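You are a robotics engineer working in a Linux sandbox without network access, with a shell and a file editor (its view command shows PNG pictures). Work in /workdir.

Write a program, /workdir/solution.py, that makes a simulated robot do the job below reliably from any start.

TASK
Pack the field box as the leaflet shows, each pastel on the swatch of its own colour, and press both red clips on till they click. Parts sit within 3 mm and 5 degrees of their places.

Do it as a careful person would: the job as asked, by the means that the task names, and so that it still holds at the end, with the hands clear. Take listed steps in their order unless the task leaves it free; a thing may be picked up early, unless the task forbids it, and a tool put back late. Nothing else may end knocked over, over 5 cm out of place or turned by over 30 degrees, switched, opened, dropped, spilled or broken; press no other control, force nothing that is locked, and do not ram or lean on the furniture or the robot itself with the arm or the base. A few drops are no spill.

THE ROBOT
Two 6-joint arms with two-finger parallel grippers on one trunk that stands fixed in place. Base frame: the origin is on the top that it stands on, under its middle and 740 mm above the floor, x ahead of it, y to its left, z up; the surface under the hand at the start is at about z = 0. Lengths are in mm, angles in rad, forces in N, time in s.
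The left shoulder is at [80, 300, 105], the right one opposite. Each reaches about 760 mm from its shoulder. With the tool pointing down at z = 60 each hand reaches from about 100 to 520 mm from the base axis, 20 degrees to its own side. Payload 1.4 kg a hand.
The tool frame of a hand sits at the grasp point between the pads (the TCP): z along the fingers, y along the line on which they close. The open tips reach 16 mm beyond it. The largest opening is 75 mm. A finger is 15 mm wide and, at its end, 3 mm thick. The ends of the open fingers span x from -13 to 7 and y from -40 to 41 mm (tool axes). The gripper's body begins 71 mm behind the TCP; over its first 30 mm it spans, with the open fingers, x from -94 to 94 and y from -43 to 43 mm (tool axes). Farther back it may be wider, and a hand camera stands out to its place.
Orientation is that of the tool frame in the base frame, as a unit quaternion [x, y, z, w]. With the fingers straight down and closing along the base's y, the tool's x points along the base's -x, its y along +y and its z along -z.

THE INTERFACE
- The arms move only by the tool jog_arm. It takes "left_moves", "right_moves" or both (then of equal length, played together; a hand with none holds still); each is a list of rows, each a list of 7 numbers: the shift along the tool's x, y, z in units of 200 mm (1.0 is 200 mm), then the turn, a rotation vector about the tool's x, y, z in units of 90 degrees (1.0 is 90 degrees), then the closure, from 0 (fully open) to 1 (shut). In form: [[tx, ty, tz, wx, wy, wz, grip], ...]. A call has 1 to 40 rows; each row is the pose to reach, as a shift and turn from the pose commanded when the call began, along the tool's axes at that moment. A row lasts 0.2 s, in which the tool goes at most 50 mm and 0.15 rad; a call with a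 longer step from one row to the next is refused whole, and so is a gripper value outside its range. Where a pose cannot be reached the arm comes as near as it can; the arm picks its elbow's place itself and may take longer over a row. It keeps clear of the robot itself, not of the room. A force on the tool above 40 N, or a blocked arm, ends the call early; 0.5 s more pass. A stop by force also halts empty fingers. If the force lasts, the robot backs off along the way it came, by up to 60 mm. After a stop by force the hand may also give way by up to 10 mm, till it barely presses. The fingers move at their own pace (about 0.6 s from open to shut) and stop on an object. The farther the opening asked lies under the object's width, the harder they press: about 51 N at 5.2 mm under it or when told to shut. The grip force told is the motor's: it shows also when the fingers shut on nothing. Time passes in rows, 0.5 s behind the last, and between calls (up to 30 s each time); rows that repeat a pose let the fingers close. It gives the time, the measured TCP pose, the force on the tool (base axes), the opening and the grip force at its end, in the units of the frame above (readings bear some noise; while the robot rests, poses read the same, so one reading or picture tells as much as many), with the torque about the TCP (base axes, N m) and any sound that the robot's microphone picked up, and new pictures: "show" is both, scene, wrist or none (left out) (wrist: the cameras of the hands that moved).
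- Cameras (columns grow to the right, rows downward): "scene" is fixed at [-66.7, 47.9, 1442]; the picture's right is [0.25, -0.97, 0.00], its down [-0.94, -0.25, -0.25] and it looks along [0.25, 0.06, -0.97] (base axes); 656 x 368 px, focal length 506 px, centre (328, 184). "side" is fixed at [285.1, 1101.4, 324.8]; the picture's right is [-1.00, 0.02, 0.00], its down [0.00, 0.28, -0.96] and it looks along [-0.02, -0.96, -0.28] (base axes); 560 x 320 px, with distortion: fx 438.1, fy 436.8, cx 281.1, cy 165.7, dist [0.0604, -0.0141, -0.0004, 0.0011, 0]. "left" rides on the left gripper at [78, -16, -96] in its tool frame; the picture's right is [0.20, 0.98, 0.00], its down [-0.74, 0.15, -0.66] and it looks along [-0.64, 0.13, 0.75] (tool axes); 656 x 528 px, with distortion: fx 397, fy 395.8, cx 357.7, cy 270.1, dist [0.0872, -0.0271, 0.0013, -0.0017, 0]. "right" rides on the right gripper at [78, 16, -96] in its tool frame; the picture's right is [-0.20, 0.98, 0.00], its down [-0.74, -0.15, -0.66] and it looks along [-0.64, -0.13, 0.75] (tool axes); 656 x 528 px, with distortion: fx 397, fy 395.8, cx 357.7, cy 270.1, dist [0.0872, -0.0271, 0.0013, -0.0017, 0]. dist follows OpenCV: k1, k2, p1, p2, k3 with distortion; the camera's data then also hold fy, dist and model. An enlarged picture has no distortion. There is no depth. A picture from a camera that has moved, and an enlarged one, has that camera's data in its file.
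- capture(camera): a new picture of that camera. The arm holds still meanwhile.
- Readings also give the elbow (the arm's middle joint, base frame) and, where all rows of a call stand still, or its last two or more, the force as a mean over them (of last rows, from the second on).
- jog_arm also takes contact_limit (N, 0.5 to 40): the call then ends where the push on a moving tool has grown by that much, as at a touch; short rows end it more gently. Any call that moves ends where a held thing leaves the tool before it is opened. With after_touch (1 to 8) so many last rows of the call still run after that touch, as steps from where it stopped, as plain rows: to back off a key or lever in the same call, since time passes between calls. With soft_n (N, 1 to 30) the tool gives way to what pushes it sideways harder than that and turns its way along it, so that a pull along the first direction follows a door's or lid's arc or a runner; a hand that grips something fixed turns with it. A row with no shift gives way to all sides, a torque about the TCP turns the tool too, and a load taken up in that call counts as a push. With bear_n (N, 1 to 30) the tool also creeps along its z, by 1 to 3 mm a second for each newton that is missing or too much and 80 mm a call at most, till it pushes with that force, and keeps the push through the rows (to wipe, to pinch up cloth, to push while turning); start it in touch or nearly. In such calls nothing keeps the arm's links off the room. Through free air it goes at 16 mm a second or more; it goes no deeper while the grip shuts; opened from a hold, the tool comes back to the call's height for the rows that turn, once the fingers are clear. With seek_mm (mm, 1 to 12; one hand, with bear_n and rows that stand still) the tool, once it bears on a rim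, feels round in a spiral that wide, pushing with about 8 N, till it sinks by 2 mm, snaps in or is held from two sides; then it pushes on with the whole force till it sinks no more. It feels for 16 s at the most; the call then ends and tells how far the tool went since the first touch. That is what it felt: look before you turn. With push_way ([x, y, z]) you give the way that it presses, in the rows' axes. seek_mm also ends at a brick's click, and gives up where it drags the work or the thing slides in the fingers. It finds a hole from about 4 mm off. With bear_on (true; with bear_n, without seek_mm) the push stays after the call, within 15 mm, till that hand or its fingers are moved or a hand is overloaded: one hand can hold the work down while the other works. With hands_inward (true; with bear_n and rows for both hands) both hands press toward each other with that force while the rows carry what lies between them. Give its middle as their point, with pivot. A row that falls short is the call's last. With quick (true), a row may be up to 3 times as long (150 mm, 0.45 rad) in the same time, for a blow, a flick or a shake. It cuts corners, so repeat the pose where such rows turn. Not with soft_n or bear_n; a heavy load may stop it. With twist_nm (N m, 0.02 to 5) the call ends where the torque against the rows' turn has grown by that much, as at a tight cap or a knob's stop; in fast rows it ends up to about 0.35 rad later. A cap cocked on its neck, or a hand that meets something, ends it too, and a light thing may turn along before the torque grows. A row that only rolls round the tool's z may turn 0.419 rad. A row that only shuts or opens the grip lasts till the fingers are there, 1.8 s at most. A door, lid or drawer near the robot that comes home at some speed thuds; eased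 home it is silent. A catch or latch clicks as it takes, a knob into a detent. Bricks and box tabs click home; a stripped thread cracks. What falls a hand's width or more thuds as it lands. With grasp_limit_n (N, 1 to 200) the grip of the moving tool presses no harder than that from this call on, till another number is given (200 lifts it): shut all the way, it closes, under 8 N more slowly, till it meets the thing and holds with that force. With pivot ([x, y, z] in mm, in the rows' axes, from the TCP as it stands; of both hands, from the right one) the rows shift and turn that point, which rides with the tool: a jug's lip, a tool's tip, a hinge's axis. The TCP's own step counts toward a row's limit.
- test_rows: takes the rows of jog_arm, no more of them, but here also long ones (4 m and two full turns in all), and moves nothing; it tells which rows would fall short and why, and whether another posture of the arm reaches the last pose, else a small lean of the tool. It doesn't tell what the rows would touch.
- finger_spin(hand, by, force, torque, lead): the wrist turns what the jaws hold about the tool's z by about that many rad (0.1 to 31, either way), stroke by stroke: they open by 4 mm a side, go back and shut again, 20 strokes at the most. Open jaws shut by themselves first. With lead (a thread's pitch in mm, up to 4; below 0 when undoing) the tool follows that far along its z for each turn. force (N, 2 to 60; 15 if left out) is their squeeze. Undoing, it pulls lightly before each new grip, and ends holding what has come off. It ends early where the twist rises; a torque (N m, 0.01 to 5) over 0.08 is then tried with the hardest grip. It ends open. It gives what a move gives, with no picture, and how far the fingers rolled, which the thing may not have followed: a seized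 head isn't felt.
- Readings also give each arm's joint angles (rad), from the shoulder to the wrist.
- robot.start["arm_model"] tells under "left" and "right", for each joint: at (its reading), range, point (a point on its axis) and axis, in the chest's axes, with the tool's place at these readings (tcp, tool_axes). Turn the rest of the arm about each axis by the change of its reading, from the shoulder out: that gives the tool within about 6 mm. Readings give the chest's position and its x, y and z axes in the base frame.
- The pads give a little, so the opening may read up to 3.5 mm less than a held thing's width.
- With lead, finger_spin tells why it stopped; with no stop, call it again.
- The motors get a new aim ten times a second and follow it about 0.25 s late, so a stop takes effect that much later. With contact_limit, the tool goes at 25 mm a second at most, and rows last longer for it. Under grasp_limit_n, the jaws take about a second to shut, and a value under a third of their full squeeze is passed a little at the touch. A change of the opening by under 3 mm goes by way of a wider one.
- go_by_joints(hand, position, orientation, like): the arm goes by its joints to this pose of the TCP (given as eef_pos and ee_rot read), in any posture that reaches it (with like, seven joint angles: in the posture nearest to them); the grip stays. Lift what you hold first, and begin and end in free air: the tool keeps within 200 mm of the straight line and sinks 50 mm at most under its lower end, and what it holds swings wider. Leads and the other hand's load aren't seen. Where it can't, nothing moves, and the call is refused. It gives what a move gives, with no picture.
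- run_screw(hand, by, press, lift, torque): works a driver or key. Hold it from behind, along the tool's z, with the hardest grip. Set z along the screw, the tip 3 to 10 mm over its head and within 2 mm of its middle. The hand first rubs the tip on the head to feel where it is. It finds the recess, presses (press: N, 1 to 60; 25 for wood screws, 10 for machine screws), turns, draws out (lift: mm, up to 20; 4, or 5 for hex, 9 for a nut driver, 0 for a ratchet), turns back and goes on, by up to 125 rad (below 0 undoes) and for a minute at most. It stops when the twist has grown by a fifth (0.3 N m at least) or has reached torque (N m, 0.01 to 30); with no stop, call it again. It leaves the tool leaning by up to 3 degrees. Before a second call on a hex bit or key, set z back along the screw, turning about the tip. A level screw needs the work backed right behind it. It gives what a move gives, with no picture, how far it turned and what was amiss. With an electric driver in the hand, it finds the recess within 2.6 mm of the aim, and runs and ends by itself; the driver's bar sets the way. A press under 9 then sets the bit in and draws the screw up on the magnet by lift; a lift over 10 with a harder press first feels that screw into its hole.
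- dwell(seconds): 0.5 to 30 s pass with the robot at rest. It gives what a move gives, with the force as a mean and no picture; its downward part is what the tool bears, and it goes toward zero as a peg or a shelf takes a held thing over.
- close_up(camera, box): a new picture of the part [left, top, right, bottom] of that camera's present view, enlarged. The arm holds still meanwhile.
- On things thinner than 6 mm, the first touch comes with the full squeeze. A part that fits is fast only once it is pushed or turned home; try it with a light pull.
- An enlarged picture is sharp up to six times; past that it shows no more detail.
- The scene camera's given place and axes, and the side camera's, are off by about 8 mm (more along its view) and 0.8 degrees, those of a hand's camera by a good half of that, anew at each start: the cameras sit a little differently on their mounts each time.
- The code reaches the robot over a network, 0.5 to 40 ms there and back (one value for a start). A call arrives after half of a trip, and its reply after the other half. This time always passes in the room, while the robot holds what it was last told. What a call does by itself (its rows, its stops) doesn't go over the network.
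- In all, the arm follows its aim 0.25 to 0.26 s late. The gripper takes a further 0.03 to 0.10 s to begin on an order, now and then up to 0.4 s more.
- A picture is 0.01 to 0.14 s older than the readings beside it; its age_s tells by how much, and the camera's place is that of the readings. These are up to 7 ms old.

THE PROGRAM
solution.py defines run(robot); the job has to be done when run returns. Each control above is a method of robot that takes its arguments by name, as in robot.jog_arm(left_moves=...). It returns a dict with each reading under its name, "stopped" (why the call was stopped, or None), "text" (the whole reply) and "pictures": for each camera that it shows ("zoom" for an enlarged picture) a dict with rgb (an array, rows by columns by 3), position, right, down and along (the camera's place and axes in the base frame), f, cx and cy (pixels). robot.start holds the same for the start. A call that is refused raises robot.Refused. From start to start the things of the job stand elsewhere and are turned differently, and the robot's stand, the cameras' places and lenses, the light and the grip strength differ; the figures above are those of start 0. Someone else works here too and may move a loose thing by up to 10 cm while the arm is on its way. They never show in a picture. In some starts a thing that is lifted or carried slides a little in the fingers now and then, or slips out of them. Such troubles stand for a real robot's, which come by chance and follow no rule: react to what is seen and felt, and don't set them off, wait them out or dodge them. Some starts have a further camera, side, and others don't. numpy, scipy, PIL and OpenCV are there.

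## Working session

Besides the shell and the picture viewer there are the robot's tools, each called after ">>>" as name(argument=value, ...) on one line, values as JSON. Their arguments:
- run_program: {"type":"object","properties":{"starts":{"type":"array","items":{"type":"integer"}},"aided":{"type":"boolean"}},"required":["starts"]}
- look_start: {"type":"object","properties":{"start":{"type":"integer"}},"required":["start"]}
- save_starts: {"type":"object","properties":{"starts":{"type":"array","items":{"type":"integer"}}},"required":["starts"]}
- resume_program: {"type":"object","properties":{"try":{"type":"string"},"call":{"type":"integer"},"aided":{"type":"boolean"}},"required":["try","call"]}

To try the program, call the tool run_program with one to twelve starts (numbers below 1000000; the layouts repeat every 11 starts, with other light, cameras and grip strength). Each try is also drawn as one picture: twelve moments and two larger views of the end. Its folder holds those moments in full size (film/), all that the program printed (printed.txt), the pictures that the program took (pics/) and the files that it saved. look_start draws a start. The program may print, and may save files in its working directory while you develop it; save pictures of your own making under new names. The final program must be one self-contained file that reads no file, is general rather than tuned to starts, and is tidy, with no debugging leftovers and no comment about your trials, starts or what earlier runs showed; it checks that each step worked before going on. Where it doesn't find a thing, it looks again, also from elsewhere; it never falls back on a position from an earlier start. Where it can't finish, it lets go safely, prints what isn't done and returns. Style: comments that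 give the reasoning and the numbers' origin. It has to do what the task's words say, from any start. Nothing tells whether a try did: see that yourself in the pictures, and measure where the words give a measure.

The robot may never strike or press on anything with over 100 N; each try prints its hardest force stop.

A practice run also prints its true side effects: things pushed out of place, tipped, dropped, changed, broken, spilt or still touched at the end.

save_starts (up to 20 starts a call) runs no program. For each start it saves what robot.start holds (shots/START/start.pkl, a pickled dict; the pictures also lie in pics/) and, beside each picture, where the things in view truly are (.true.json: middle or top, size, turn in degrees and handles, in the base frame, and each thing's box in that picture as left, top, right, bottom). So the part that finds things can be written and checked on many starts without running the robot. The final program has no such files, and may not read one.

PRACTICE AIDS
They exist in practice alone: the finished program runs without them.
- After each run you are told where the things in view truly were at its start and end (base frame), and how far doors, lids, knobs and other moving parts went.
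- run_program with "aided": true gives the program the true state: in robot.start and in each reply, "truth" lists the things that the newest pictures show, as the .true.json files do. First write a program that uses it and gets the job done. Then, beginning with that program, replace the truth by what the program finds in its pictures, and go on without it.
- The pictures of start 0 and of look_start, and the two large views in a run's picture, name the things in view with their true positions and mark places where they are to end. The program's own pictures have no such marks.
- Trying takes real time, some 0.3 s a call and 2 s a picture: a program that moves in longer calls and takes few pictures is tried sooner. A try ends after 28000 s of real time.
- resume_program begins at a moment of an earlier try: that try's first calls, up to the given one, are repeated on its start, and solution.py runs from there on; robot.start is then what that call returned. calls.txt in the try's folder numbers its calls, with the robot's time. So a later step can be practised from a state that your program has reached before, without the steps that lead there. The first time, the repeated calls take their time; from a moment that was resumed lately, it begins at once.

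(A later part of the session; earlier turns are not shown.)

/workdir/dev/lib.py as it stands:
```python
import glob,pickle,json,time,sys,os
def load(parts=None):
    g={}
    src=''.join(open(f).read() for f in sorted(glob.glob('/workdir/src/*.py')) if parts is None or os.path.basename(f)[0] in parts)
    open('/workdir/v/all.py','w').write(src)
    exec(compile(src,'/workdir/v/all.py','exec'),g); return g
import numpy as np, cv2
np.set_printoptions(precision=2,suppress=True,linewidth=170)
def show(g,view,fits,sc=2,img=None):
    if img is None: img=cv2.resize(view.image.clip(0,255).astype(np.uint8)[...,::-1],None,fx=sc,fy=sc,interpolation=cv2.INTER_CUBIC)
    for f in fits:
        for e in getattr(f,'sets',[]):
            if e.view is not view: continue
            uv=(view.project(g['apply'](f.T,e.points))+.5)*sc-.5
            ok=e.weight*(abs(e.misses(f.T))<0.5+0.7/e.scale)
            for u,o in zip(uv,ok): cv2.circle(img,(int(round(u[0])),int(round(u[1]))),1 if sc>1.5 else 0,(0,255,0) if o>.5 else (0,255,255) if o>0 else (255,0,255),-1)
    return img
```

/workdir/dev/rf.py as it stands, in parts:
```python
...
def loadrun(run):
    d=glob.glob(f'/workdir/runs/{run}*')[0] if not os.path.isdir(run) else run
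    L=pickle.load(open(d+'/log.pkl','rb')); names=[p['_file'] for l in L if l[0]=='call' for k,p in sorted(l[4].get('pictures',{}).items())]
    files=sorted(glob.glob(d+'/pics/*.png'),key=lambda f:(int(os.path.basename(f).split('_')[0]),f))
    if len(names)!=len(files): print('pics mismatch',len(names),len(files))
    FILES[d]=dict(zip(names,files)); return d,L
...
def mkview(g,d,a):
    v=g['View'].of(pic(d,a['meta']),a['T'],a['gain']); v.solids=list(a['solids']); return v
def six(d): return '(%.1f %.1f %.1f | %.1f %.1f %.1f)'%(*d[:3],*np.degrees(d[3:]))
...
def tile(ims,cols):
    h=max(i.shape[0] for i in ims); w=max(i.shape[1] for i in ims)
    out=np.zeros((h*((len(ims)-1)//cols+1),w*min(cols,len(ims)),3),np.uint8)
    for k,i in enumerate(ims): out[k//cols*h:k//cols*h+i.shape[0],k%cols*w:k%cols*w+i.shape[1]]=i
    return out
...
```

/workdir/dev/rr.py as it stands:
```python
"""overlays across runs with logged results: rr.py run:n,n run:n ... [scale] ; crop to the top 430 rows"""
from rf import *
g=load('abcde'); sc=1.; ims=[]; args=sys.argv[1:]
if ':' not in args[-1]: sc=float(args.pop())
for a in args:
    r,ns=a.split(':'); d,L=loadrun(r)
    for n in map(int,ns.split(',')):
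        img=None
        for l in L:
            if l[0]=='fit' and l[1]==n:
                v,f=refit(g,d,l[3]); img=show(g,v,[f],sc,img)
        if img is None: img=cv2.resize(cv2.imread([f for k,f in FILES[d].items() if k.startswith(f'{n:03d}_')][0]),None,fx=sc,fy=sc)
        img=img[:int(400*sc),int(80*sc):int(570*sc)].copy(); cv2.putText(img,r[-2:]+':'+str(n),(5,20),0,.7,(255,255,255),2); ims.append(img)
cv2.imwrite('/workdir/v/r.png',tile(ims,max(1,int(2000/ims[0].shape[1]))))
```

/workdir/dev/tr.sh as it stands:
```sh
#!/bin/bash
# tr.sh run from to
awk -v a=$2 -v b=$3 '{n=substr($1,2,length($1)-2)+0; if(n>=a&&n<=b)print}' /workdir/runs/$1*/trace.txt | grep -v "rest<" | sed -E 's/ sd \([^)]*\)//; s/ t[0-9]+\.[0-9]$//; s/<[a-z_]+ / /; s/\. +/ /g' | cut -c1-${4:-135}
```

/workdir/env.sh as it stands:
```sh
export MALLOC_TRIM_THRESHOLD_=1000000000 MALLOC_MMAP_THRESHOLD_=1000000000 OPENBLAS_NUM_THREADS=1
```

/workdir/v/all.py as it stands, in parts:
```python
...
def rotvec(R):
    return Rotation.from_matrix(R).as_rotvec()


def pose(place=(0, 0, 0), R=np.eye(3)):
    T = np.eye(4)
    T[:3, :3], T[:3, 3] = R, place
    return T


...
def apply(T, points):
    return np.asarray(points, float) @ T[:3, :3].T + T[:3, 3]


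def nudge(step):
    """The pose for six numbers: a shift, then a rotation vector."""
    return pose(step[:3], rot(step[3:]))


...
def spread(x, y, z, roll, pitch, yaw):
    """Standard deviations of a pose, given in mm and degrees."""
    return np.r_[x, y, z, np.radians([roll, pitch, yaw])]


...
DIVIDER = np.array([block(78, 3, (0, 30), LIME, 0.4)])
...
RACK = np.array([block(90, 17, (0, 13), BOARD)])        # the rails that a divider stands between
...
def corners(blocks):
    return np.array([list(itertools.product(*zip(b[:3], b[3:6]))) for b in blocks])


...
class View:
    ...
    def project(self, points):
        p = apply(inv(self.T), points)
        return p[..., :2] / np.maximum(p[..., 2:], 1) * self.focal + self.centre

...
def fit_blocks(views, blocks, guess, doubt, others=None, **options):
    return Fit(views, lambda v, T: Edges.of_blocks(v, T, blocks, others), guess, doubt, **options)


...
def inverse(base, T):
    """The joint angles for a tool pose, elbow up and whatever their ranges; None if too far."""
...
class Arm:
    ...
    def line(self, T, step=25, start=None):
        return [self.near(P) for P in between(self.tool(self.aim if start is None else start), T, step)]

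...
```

```bash
cd /workdir; . ./env.sh; cd dev; python3 rr.py 015_start1:173,174,244,245,249 015_start4:136,137,152 1.0
```

```text
(no output)
```

View /workdir/v/r.png

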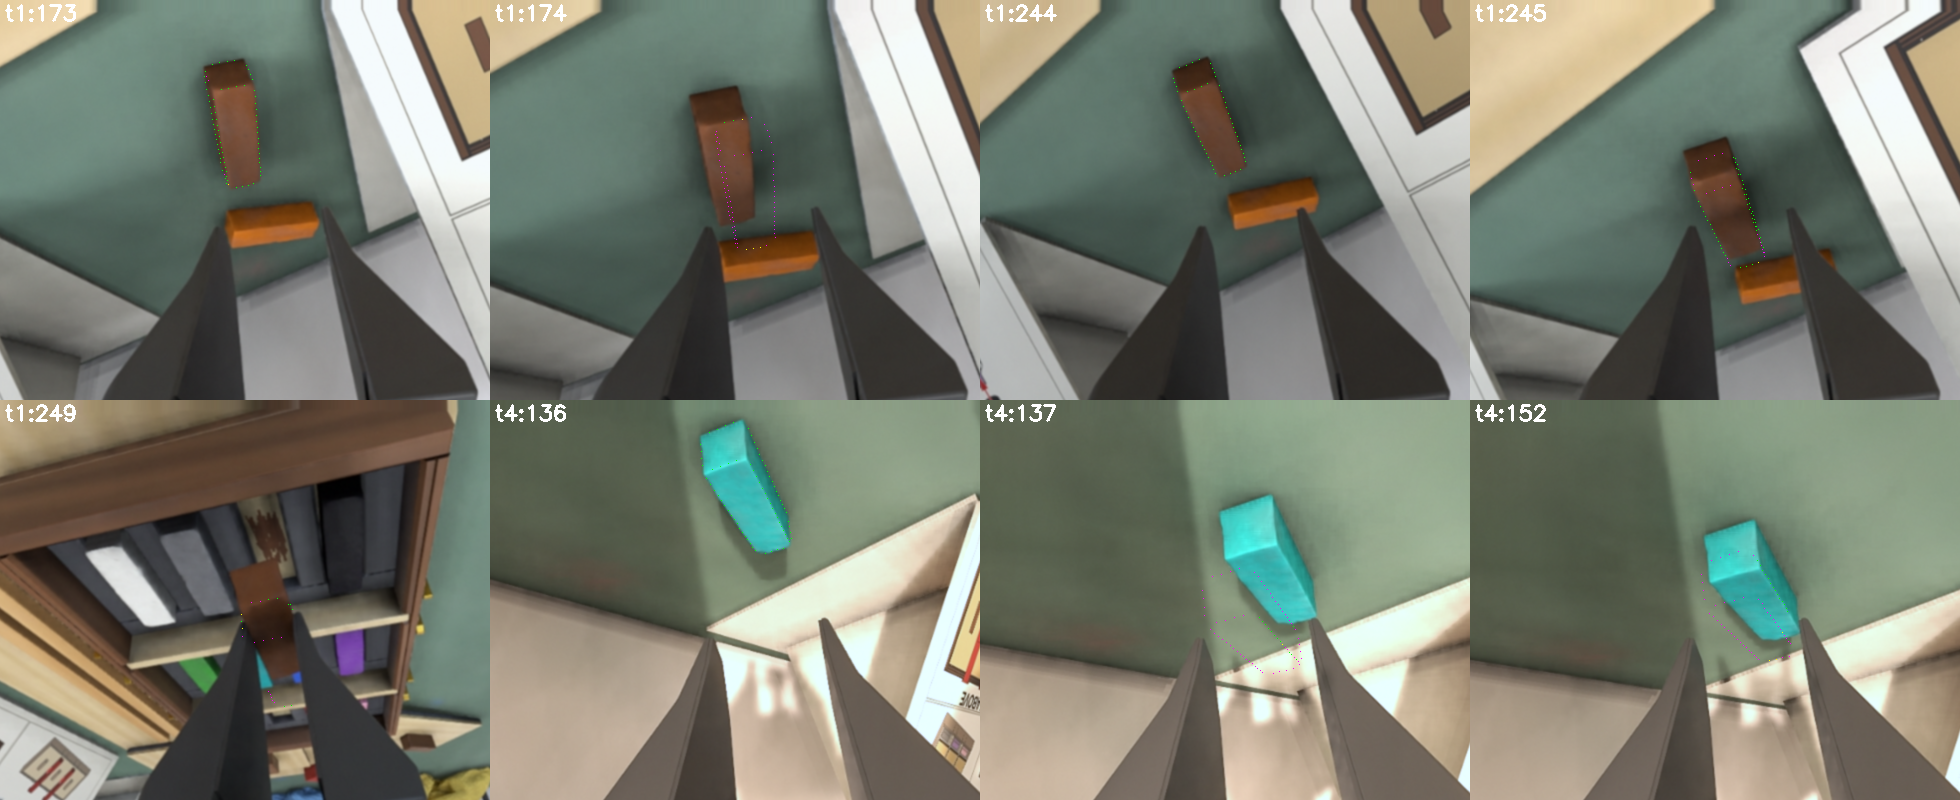

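```bash
cd /workdir; . ./env.sh; cat > dev/t32.py <<'E'
from rf import *
g=load('abcde'); globals().update(g)
for run,ns in (('015_start1',(173,174,175,244,245)),('015_start4',(136,137,138,140,141,151,152,235,236,249,250)),('015_start3',(209,210,225,226))):
    d,L=loadrun(run); C={l[1]:l for l in L if l[0]=='call'}
    for n in ns:
        r=C[n][4]; q=np.array(r['right_joint angles'])[[0,1,3,4,5,6]]; p=r.get('pictures',{}).get('right')
        s=''
        for l in L:
            if l[0]=='fit' and l[1]==n:
                a=l[3]; v=mkview(g,d,a); f=fit_blocks([v],a['blocks'],a['guess'],spread(7,7,4,2,2,2)); s='%.2f'%f.support+str(f.T[:3,3].round(1))
        print(run[-1],n,C[n][2][:6],q,np.round(r['right_contact_force']),'age',p and p.get('age_s'),s, len(C[n][3].get('right_moves',[])), r['time_s']-C[n-1][4].get('time_s',0))
print(C[0][4]['arm_model']['right'])
E
cd dev; python3 t32.py 2>&1 | cut -c1-900
```

```text
1 173 jog_ar [0.41 0.93 0.63 1.04 1.57 0.56] [-6. -3. -2.] age 0.038 0.95[580.7 -74.3   7.7] 22 470.1
1 174 jog_ar [0.41 1.01 0.62 1.   1.6  0.57] [0. 1. 0.] age 0.026 0.69[584.5 -81.7  -2. ] 10 2.599999999999966
1 175 jog_ar [0.41 1.01 0.62 1.   1.6  0.57] [ 2. -1.  0.] age None  0 0.8000000000000114
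1 244 jog_ar [0.45 0.95 0.54 1.15 1.72 0.79] [-6. -2. -1.] age 0.034 1.00[580.2 -77.    3.1] 1 0.6999999999999318
1 245 jog_ar [0.45 0.99 0.67 1.03 1.7  0.76] [1. 0. 0.] age 0.035 0.95[573.6 -78.4  -3.7] 10 2.6000000000000227
4 136 jog_ar [ 0.31  0.99  0.48  1.1   1.25 -0.66] [-5. -1. -2.] age 0.046 0.99[612.4 -96.9   4.2] 14 3.3999999999999773
4 137 jog_ar [ 0.31  1.05  0.57  1.01  1.27 -0.64] [-0. -0. -1.] age 0.048 0.38[605.8 -86.4  -2.3] 10 2.6000000000000227
4 138 jog_ar [ 0.31  1.05  0.57  1.01  1.27 -0.64] [-0. -1. -0.] age None  0 0.7999999999999545
4 140 jog_ar [ 0.31  0.99  0.54  1.04  1.27 -0.64] [-5. -1. -2.] age None  2 1.0
4 141 go_by_ [ 0.31  0.98  0.54  1.04  1.27 -0.64] [-2. -1. -0.] age None  0 0.7999999999999545
4 151 jog_ar [ 0.31  0.96  0.55  1.08  1.25 -0.66] [-6. -2. -2.] age 0.027 1.00[605.9 -98.5  -2.3] 14 3.3000000000000114
4 152 jog_ar [ 0.31  1.02  0.64  0.98  1.27 -0.65] [2. 0. 1.] age 0.03 0.97[ 599.5 -101.3   -9.1] 11 2.900000000000034
4 235 jog_ar [ 0.26  1.04  0.36  1.16  1.23 -0.66] [-5. -1. -1.] age 0.025  10 2.5
4 236 jog_ar [ 0.26  1.07  0.35  1.18  1.23 -0.66] [-4. -0. -1.] age None  0 0.7999999999999545
4 249 jog_ar [ 0.31  0.96  0.57  1.07  1.25 -0.66] [-6. -2. -2.] age 0.034 0.99[603.8 -99.   -4.2] 14 3.3999999999999773
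4 250 jog_ar [ 0.31  1.03  0.64  0.99  1.28 -0.65] [1. 0. 0.] age 0.05 0.96[ 599.5 -101.    -8.7] 11 2.7999999999999545
3 209 jog_ar [-0.94  0.25  1.36  1.45  1.57  0.  ] [-0. -0.  0.] age None 0.99[441.4 -90.5   0.4] 0 2.6000000000000227
3 210 jog_ar [-0.94  0.25  1.36  1.45  1.57  0.  ] [-0. -1.  0.] age None  0 2.7999999999999545
3 225 jog_ar [-0.94  0.25  1.36  1.45  1.57  0.  ] [-0.  1. -0.] age None  0 624.4
3 226 jog_ar [-0.94  0.25  1.36  1.45  1.57  0.  ] [-1.  0. -0.] age None 0.50[460.2 -80.5  11. ] 0 4.100000000000023
{'at': [0.00646, 0.45902, 0.0, 1.27898, 1.43361, 1.56765, 0.00646], 'range': [[-2.58309, 3.01942], [-1.53589, 2.05949], [0.0, 0.0], [0.03491, 3.05433], [-1.53589, 1.53589], [0.03491, 3.10669], [-2.05949, 2.05949]], 'point': [[60.0, -300.0, -40.9], [80.0, -299.8, 0.0], [80.0, -299.8, 0.0], [197.0, -299.1, 236.7], [448.5, -297.5, 255.1], [485.8, -297.3, 180.0], [445.2, -297.4, 145.9]], 'axis': [[0.0, 0.0, 1.0], [-0.0064, 1.0, 0.0], [0.0, 0.0, 0.0], [-0.0064, 1.0, 0.0], [-0.0064, 1.0, 0.0], [-0.9995, -0.0064, 0.03], [-0.03, 0.0029, -0.9995]], 'slides': [False, False, False, False, False, False, False], 'tcp': [397.3, -297.0, 16.2], 'tool_axes': [[-0.9996, 0.0001, 0.03], [0.0002, 1.0, 0.0029], [-0.03, 0.0029, -0.9995]]}
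```

```bash
cd /workdir; dev/tr.sh 015_start1 159 161 150;  echo; dev/tr.sh 015_start3 256 262 150 | grep -v " fit "; echo; dev/tr.sh 015_start3 322 324 150| grep -v " fit "; echo; dev/tr.sh 015_start3 381 383 150 | grep -v " fit "; echo; dev/tr.sh 015_start3 207 226 150 | grep -v back_off
```

```text
[161] r pick n32 at [ 588 -104 90.] err (16.1 -28.9 -1.1 | 1.9 0.3 -3.3) F [-6 -3 -1.] w36.8 t442 
[161] SETBACK the right arm fell short of its aim

[256] l insert n14 at [241 114 93.] err (1.2 -1.8 -1.7 | 0.1 0.1 -0.1) F [ 0 -0 -0.] w16.4 t702 
[257] l lower n12 at [240 112 45.] err (0.8 -1.9 -1.3 | 0.2 0.1 -0.3) F [ 1 -1 -0.] w16.4 t706 
[258] l lower n9 at [239 117 46.] err (-0.3 1.1 -0.3 | -0.1 0.0 0.0) F [-1 -0 -2.] w16.4 t708 
[259] l lower n10 at [239 116 38.] err (0.3 -0.3 5.2 | -0.4 -0.1 0.0) F [-1 1 3.] w16.4 t711 
[260] l grip n2 at [240 116 38.] err (1.0 -0.4 5.3 | -0.4 -0.3 0.0) F [-1 0 3.] w25.3 t712 
[261] l insert n3 at [240 116 57.] err (1.1 0.3 -0.8 | 0.2 0.2 0.1) F [-1 -0 -1.] w25.3 t714 
[261] SEATED black pastel 1.6 4.4 0.64
[261] PACK brown pastel
[261] CHOOSE brown pastel left at [443 4 8.] side 0 pitch -10 cost 0.7 open 31 room 21.8
[262] l pick n15 at [459 -11 90.] err (16.7 -16.1 4.2 | -3.3 -3.9 -0.1) F [-4 3 -2.] w31.4 t718 
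[262] SETBACK the left arm fell short of its aim

[324] r pick n33 at [511 -34 82.] err (8.2 -14.3 -4.8 | 1.1 1.7 -2.5) F [2 1 1.] w31.2 t875 
[324] SETBACK the right arm fell short of its aim

[381] l insert n3 at [340 120 56.] err (-0.1 1.3 -4.0 | 0.5 0.1 0.1) F [ 1 -0 -0.] w25.3 t1021 
[381] SEATED white pastel 0.5 0.9 0.92
[381] PACK teal pastel
[381] CHOOSE teal pastel left at [439 -88 8.] side 180 pitch 20 cost 6.1 open 34 room 23.0
[383] l pick n31 at [453 -94 102.] err (13.8 -6.9 16.6 | -3.1 -4.1 -0.3) F [-5 5 -1.] w34.4 t1029 
[383] SETBACK the left arm fell short of its aim

[207] l insert n2 at [269 211 60.] err (-0.3 1.0 -0.9 | 0.1 -0.2 -0.0) F [-3 -0 -2.] w25.2 t581 
[207]   fit see_box sup 0.70 n821 d (1.3 0.6 1.2 | -0.0 -0.7 -0.1)
[207]   fit insert sup 0.77 n65 d (0.5 0.9 0.1 | 2.5 0.1 -0.1)
[207] SEATED blue pastel 1.1 0.6 0.77
[207] PACK teal pastel
[207] CHOOSE teal pastel left at [436 -87 8.] side 0 pitch -20 cost 5.8 open 34 room 47.4
[208] l pick n14 at [434 -84 91.] err (-1.1 -0.2 1.4 | -0.2 -0.2 -0.3) F [-4 4 -2.] w33.3 t585 
[208]   fit sight sup 1.00 n71 d (6.6 11.0 0.8 | 0.8 -1.4 0.1)
[209] l pick n10 at [443 -92 45.] err (-2.2 -0.8 -2.1 | 0.1 0.1 -0.2) F [-1 -1 -0.] w33.3 t588 
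[209]   fit sight sup 0.44 n63 d (1.7 -6.5 1.3 | 0.2 0.3 0.2)
[210] l pick n11 at [440 -93 36.] err (1.5 -0.4 2.9 | -0.2 -0.1 -0.0) F [ 2 -2 0.] w33.3 t591 
[211] l grip n2 at [440 -93 34.] err (0.9 0.1 -1.1 | 0.1 -0.1 0.1) F [ 0 -1 1.] w0.1 t593 
[211] SETBACK the fingers missed the teal pastel
[212] l grip n2 at [440 -93 34.] err (0.9 0.1 -1.1 | 0.1 -0.1 0.1) F [-0 -0 0.] w0.1 t594 
[213] l grip n2 at [440 -94 36.] err (0.2 -0.8 0.7 | 0.1 -0.1 -0.1) F [ 1 -0 0.] w24.6 t596 
[224] survey box [287.4 206 0.2] -88.6 missing []
[224] PACK teal pastel
[224] CHOOSE teal pastel left at [439 -88 8.] side 180 pitch 20 cost 6.1 open 34 room 22.6
[226] l pick n40 at [438 -88 94.] err (-1.3 -1.6 8.5 | -0.9 -1.0 -0.3) F [-5 3 -2.] w34.1 t628 
[226]   fit sight sup 0.25 n54 d (4.3 3.3 0.1 | 0.1 -0.1 -0.9)
[226] SETBACK the teal pastel is not where it was
```

```bash
cd /workdir; cat > dev/t33.py <<'E'
from rf import *
g=load('abcde'); globals().update(g)
# integrate the rows to get the commanded pose; compare with the reading
import sys
run=sys.argv[1]; d,L=loadrun(run); C={}
for l in L:
    if l[0]!='call': continue
    _,n,name,kw,r=l
    for h,s in (('left',1),('right',-1)):
        if name=='go_by_joints' and kw['hand']==h: C[h]=pose(kw['position'],Rotation.from_quat(kw['orientation']).as_matrix())
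        if name=='jog_arm' and h+'_moves' in kw and h in C:
            C[h]=C[h]@nudge(np.array(kw[h+'_moves'][-1][:6])*([200]*3+[np.pi/2]*3))
            M=pose(r[h+'_eef_pos'],Rotation.from_quat(r[h+'_ee_rot']).as_matrix())
            if int(sys.argv[2])<=n<=int(sys.argv[3]): print(n,h[0],M[:3,3].round(),six(np.r_[M[:3,3]-C[h][:3,3],rotvec(M[:3,:3]@C[h][:3,:3].T)]),np.round(r[h+'_contact_force']),(r['stopped'] or '')[:30])
E
. ./env.sh; cd dev; python3 t33.py 015_start3 245 262; echo; python3 t33.py 015_start1 140 161
```

```text
245 l [345. 194.  54.] (-1.1 -0.1 -1.5 | 0.0 0.2 0.3) [ 0.  0. -1.] 
246 l [344. 192.  56.] (-0.9 -0.3 0.2 | -0.0 0.2 0.1) [-1.  0. -0.] 
247 l [345. 193.  51.] (-0.4 0.2 9.4 | -0.3 -0.5 0.2) [-1.  1.  5.] 
248 l [346. 193.  54.] (0.2 0.2 -0.1 | -0.2 0.3 0.2) [ 1. -0.  0.] 
249 l [345. 194.  44.] (-0.4 1.2 3.1 | 0.3 -0.2 -0.0) [ 1. -0.  3.] 
250 l [345. 193.  44.] (0.3 0.7 2.6 | 0.1 -0.2 0.1) [-2.  2.  1.] 
251 l [344. 194.  62.] (0.0 1.5 -4.1 | 0.4 0.3 0.1) [-0.  0. -0.] 
252 l [170. -92.  96.] (1.3 2.2 -0.5 | 0.4 -0.0 -0.0) [-0. -2. -1.] 
253 l [ 171. -100.   45.] (1.4 -0.1 -0.6 | -0.1 0.1 0.2) [ 1. -3. -0.] 
254 l [168. -99.  30.] (0.2 1.1 -0.1 | 0.0 0.1 0.1) [-1.  1. -0.] 
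255 l [169. -99.  30.] (0.6 0.5 0.5 | -0.1 -0.1 0.0) [1. 0. 1.] 
256 l [241.  97. 100.] (0.7 -0.2 -1.5 | 0.2 0.1 0.1) [ 0. -0. -0.] 
257 l [242.  93.  54.] (0.3 -0.9 -1.1 | 0.2 0.1 -0.0) [ 1. -1. -0.] 
258 l [240.  98.  55.] (0.3 0.4 -0.7 | 0.0 0.1 0.1) [-1. -0. -2.] 
259 l [241.  97.  47.] (0.3 0.6 4.2 | -0.3 0.1 0.0) [-1.  1.  3.] 
260 l [242.  97.  47.] (1.1 0.4 4.5 | -0.3 -0.3 0.0) [-1.  0.  3.] 
261 l [241.  98.  66.] (1.3 0.8 -2.1 | 0.4 0.3 0.1) [-1. -0. -1.] 
262 l [457. -29. 104.] (16.0 -15.9 3.2 | -3.1 -3.6 -0.2) [-4.  3. -2.] 

140 l [349. 211.  90.] (0.2 0.1 -2.0 | 0.1 0.3 -0.3) [ 0. -1. -0.] 
141 l [348. 210.  53.] (-0.2 -0.2 -1.2 | 0.0 0.0 -0.0) [ 0. -0. -1.] 
142 l [347. 209.  42.] (-1.1 -0.8 0.4 | 0.1 -0.1 -0.1) [1. 0. 1.] 
143 l [347. 208.  42.] (-1.1 -0.9 0.4 | 0.1 -0.1 -0.1) [ 0. -0.  0.] 
144 l [346. 209.  66.] (-2.2 -0.3 -1.4 | 0.1 0.0 -0.1) [-1.  1. -0.] 
145 l [ 199. -137.   86.] (-2.1 1.3 0.4 | -0.4 0.0 0.1) [-1.  2. -1.] 
146 l [ 196. -137.   49.] (-0.8 -0.0 -0.4 | 0.1 0.2 0.1) [ 0.  1. -0.] 
147 l [ 197. -139.   35.] (-0.5 -0.7 0.2 | 0.2 -0.0 -0.1) [ 0. -1. -1.] 
148 l [ 197. -138.   34.] (-0.3 0.2 -0.5 | 0.2 0.1 -0.1) [-0.  1. -0.] 
149 l [240.  75.  91.] (0.5 -1.0 -1.4 | 0.2 0.0 0.3) [-0.  0. -0.] 
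150 l [250. 117.  92.] (-0.3 -0.3 -0.9 | 0.2 -0.2 0.3) [ 2. -1. -0.] 
151 l [250. 116.  54.] (-0.3 -0.1 -0.7 | -0.0 -0.0 -0.1) [-0.  1. -1.] 
152 l [249. 116.  49.] (-0.4 -0.1 6.4 | -0.1 -0.5 -0.0) [ 0. -2.  3.] 
153 l [249. 114.  55.] (-0.9 -0.0 -1.5 | 0.1 0.2 0.1) [-1.  0. -0.] 
154 l [249. 115.  57.] (-1.0 -0.4 -0.8 | -0.1 0.1 -0.0) [ 0.  0. -1.] 
155 l [250. 115.  49.] (-0.4 0.1 4.4 | -0.3 -0.3 -0.3) [ 0. -0.  3.] 
156 l [249. 116.  46.] (-1.2 1.2 2.0 | -0.0 0.2 -0.3) [-0.  0.  1.] 
157 l [250. 116.  66.] (-0.6 1.0 -3.1 | 0.2 0.2 -0.2) [-1. -1. -0.] 
158 l [261. 535. 167.] (1.5 -1.0 -0.3 | 0.2 0.1 -0.1) [-2. -2. -2.] 
159 l [241. 552. 171.] (0.0 -1.0 -0.4 | 0.0 0.0 -0.2) [-1. -1. -0.] 
160 r [ 457. -277.   97.] (75.9 185.9 105.5 | -13.8 -15.4 34.5) [2. 0. 1.] 
161 r [593. -80. 106.] (-7.1 293.1 135.1 | -13.7 -18.0 34.4) [-6. -3. -1.] 
```

```bash
cd /workdir; cat > dev/t34.py <<'E'
from rf import *
g=load('abcde'); globals().update(g)
run=sys.argv[1]; d,L=loadrun(run); C={}; want=[int(x) for x in sys.argv[2].split(',')]; hand=sys.argv[3]
for l in L:
    if l[0]!='call': continue
    _,n,name,kw,r=l
    for h,s in (('left',1),('right',-1)):
        if name=='go_by_joints' and kw['hand']==h: C[h]=pose(kw['position'],Rotation.from_quat(kw['orientation']).as_matrix())
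        if name=='jog_arm' and h+'_moves' in kw and h in C:
            C[h]=C[h]@nudge(np.array(kw[h+'_moves'][-1][:6])*([200]*3+[np.pi/2]*3))
        if n in want and h==hand and h+'_joint angles' in r:
            q=r[h+'_joint angles']; q=np.array([-s*q[0],q[1],q[3],q[4],s*(q[5]-np.pi/2),s*q[6]]); c=inverse(np.array([60,300*s,105.]),C[h])
            print(n,name[:5],'read',q,'cmd',c,np.round(r[h+'_contact_force']),np.round(r[h+'_moment'],1),r['time_s'], r['text'][:200] if n==want[0] else '')
E
. ./env.sh; cd dev; python3 t34.py 015_start3 262,263,264,208,209,226,227,383,384 left; python3 t34.py 015_start3 324,325,326 right;python3 t34.py 015_start4 136,137,151,152 right
```

```text
208 jog_a read [-0.83  0.94  0.54  1.24 -0.2  -0.9 ] cmd [-0.83  0.96  0.51  1.26 -0.19 -0.9 ] [-4.  4. -2.] [-0. -0. -0.] 585.4 
209 jog_a read [-0.82  0.98  0.64  1.1  -0.21 -0.9 ] cmd [-0.82  0.99  0.62  1.12 -0.21 -0.9 ] [-1. -1. -0.] [ 0. -0. -0.] 588.0 
226 jog_a read [-0.65  1.    0.51  1.42 -0.34  1.92] cmd None [-5.  3. -2.] [-0.1 -0.1  0. ] 628.5 
227 jog_a read [-0.65  1.    0.5   1.42 -0.34  1.92] cmd None [-4.  3. -2.] [-0.  -0.1  0. ] 629.3 
262 jog_a read [-0.71  0.99  0.43  1.42 -0.12 -0.77] cmd [-0.71  0.96  0.49  1.47 -0.12 -0.77] [-4.  3. -2.] [-0.2 -0.2  0. ] 717.6 time_s: 717.6
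left_eef_pos: [457.2, -28.7, 103.7]
left_ee_rot: [0.672, 0.724, -0.056, 0.149]
left_contact_force: [-3.7, 2.7, -2.2]
left_mean force: [-4.24, 3.52, -1.75]
left_moment: [-0.16, -0.24, 0.0
263 jog_a read [-0.71  0.95  0.53  1.44 -0.12 -0.77] cmd [-0.71  0.93  0.54  1.44 -0.12 -0.77] [ 5. -4.  2.] [ 0.  0. -0.] 718.4 
264 go_by read [-0.71  0.95  0.52  1.44 -0.12 -0.76] cmd [-0.71  0.95  0.53  1.44 -0.12 -0.77] [ 3. -2.  0.] [ 0. -0.  0.] 719.2 
383 jog_a read [-0.64  1.03  0.43  1.41 -0.34  1.91] cmd [-0.65  1.03  0.49  1.44 -0.34  1.92] [-5.  5. -1.] [-0.1 -0.2 -0. ] 1028.9 
384 jog_a read [-0.64  1.03  0.5   1.42 -0.34  1.92] cmd [-0.65  1.    0.54  1.4  -0.34  1.92] [ 5. -4.  1.] [0. 0. 0.] 1029.7 
324 jog_a read [0.47 0.98 0.51 1.37 0.31 0.89] cmd [-0.1   0.99  0.81  1.21  0.46  0.87] [2. 1. 1.] [0. 0. 0.] 875.4 time_s: 875.4
left_eef_pos: [241.9, 551.8, 167.8]
left_ee_rot: [-0.455, 0.889, 0.021, 0.04]
left_contact_force: [0.5, 1.0, 0.1]
left_mean force: [0.17, 0.23, 0.2]
left_moment: [0.01, 0.0, -0.01]
left_
325 jog_a read [0.47 0.98 0.51 1.37 0.31 0.89] cmd [-0.1   0.99  0.81  1.21  0.46  0.87] [2. 2. 2.] [0. 0. 0.] 876.2 
326 go_by read [0.47 0.98 0.51 1.37 0.31 0.89] cmd [-0.1   0.99  0.81  1.21  0.46  0.87] [3. 2. 0.] [-0.  0.  0.] 876.9 
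136 jog_a read [0.31 0.99 0.48 1.1  0.32 0.66] cmd [0.32 0.99 0.51 1.1  0.31 0.65] [-5. -1. -2.] [0. 0. 0.] 420.5 time_s: 420.5
left_eef_pos: [241.8, 551.7, 169.0]
left_ee_rot: [-0.455, 0.889, 0.021, 0.041]
left_contact_force: [-0.7, -0.3, -1.3]
left_mean force: [-0.54, -0.51, -0.53]
left_moment: [0.02, -0.01, 0.
137 jog_a read [0.31 1.05 0.57 1.01 0.3  0.64] cmd [0.31 1.05 0.55 1.01 0.3  0.64] [-0. -0. -1.] [-0. -0.  0.] 423.1 
151 jog_a read [0.31 0.96 0.55 1.08 0.32 0.66] cmd [0.32 0.98 0.53 1.09 0.32 0.66] [-6. -2. -2.] [ 0.  -0.1  0. ] 459.2 
152 jog_a read [0.31 1.02 0.64 0.98 0.3  0.65] cmd [0.31 1.03 0.63 0.99 0.3  0.65] [2. 0. 1.] [ 0. -0. -0.] 462.1 
```

```bash
cd /workdir; . ./env.sh; dev/tr.sh 015_start3 46 52 150; cat > dev/t35.py <<'E'
from rf import *
g=load('abcde'); globals().update(g)
ims=[]
for run,n in (('015_start3',48),('015_start3',49),('015_start2',41),('015_start2',50)):
    d,L=loadrun(run)
    a=[l[3] for l in L if l[0]=='fit' and l[1]==n]
    if not a: print('none',n); continue
    a=a[0]; v=mkview(g,d,a); T=a['out']; img=cv2.resize(v.raw[...,::-1],None,fx=1.5,fy=1.5,interpolation=cv2.INTER_CUBIC)
    for B,col in ((DIVIDER,(0,255,0)),(RACK,(255,0,255))):
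        c=v.project(apply(T,corners(B)[0]))*1.5
        for i in range(8):
            for j in (1,2,4):
                if i&j: cv2.line(img,tuple(c[i].astype(int)),tuple(c[i^j].astype(int)),col,1)
    ims.append(img[:560,200:850])
cv2.imwrite('/workdir/v/r.png',tile(ims,3))
E
cd dev; python3 t35.py
```

```text
[46] l insert n2 at [259 254 61.] err (-1.5 -0.1 -2.6 | -0.1 0.2 0.1) F [ 0 0 -0.] w14.2 t155 
[46]   fit see_box sup 0.85 n1116 d (-0.1 -0.5 -0.5 | 0.1 0.3 0.1)
[46]   fit insert sup 0.95 n56 d (-0.1 -0.1 0.7 | 0.1 -0.0 0.1)
[46] SEATED divider 1 0.3 0.7 0.95
[46] PACK divider 2
[46] CHOOSE divider 2 left at [428 121 8.] side 0 pitch 0 cost 0.0 open 20 room 34.0
[48] l pick n14 at [426 147 89.] err (0.1 1.1 2.1 | -0.1 -0.2 0.2) F [-1 1 -1.] w20.0 t161 
[48]   fit sight sup 0.94 n128 d (-4.4 2.4 7.3 | 3.8 1.0 0.4)
[49] l pick n9 at [425 150 70.] err (-0.6 -0.2 1.2 | 0.0 -0.1 0.0) F [ 1 -1 1.] w20.0 t164 
[49]   fit sight sup 0.69 n100 d (0.3 -0.6 -0.2 | 1.0 0.1 0.0)
[50] l pick n12 at [425 150 46.] err (0.4 0.2 -0.7 | 0.1 -0.0 -0.2) F [-0 -1 0.] w20.0 t167 
[51] l grip n2 at [426 150 46.] err (0.7 0.1 0.4 | -0.0 -0.1 0.0) F [-1 0 0.] w0.1 t168 
[51] SETBACK the fingers missed the divider 2
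[52] l grip n2 at [426 150 46.] err (0.7 0.1 0.4 | -0.0 -0.1 0.0) F [0 0 0.] w0.1 t169 
```

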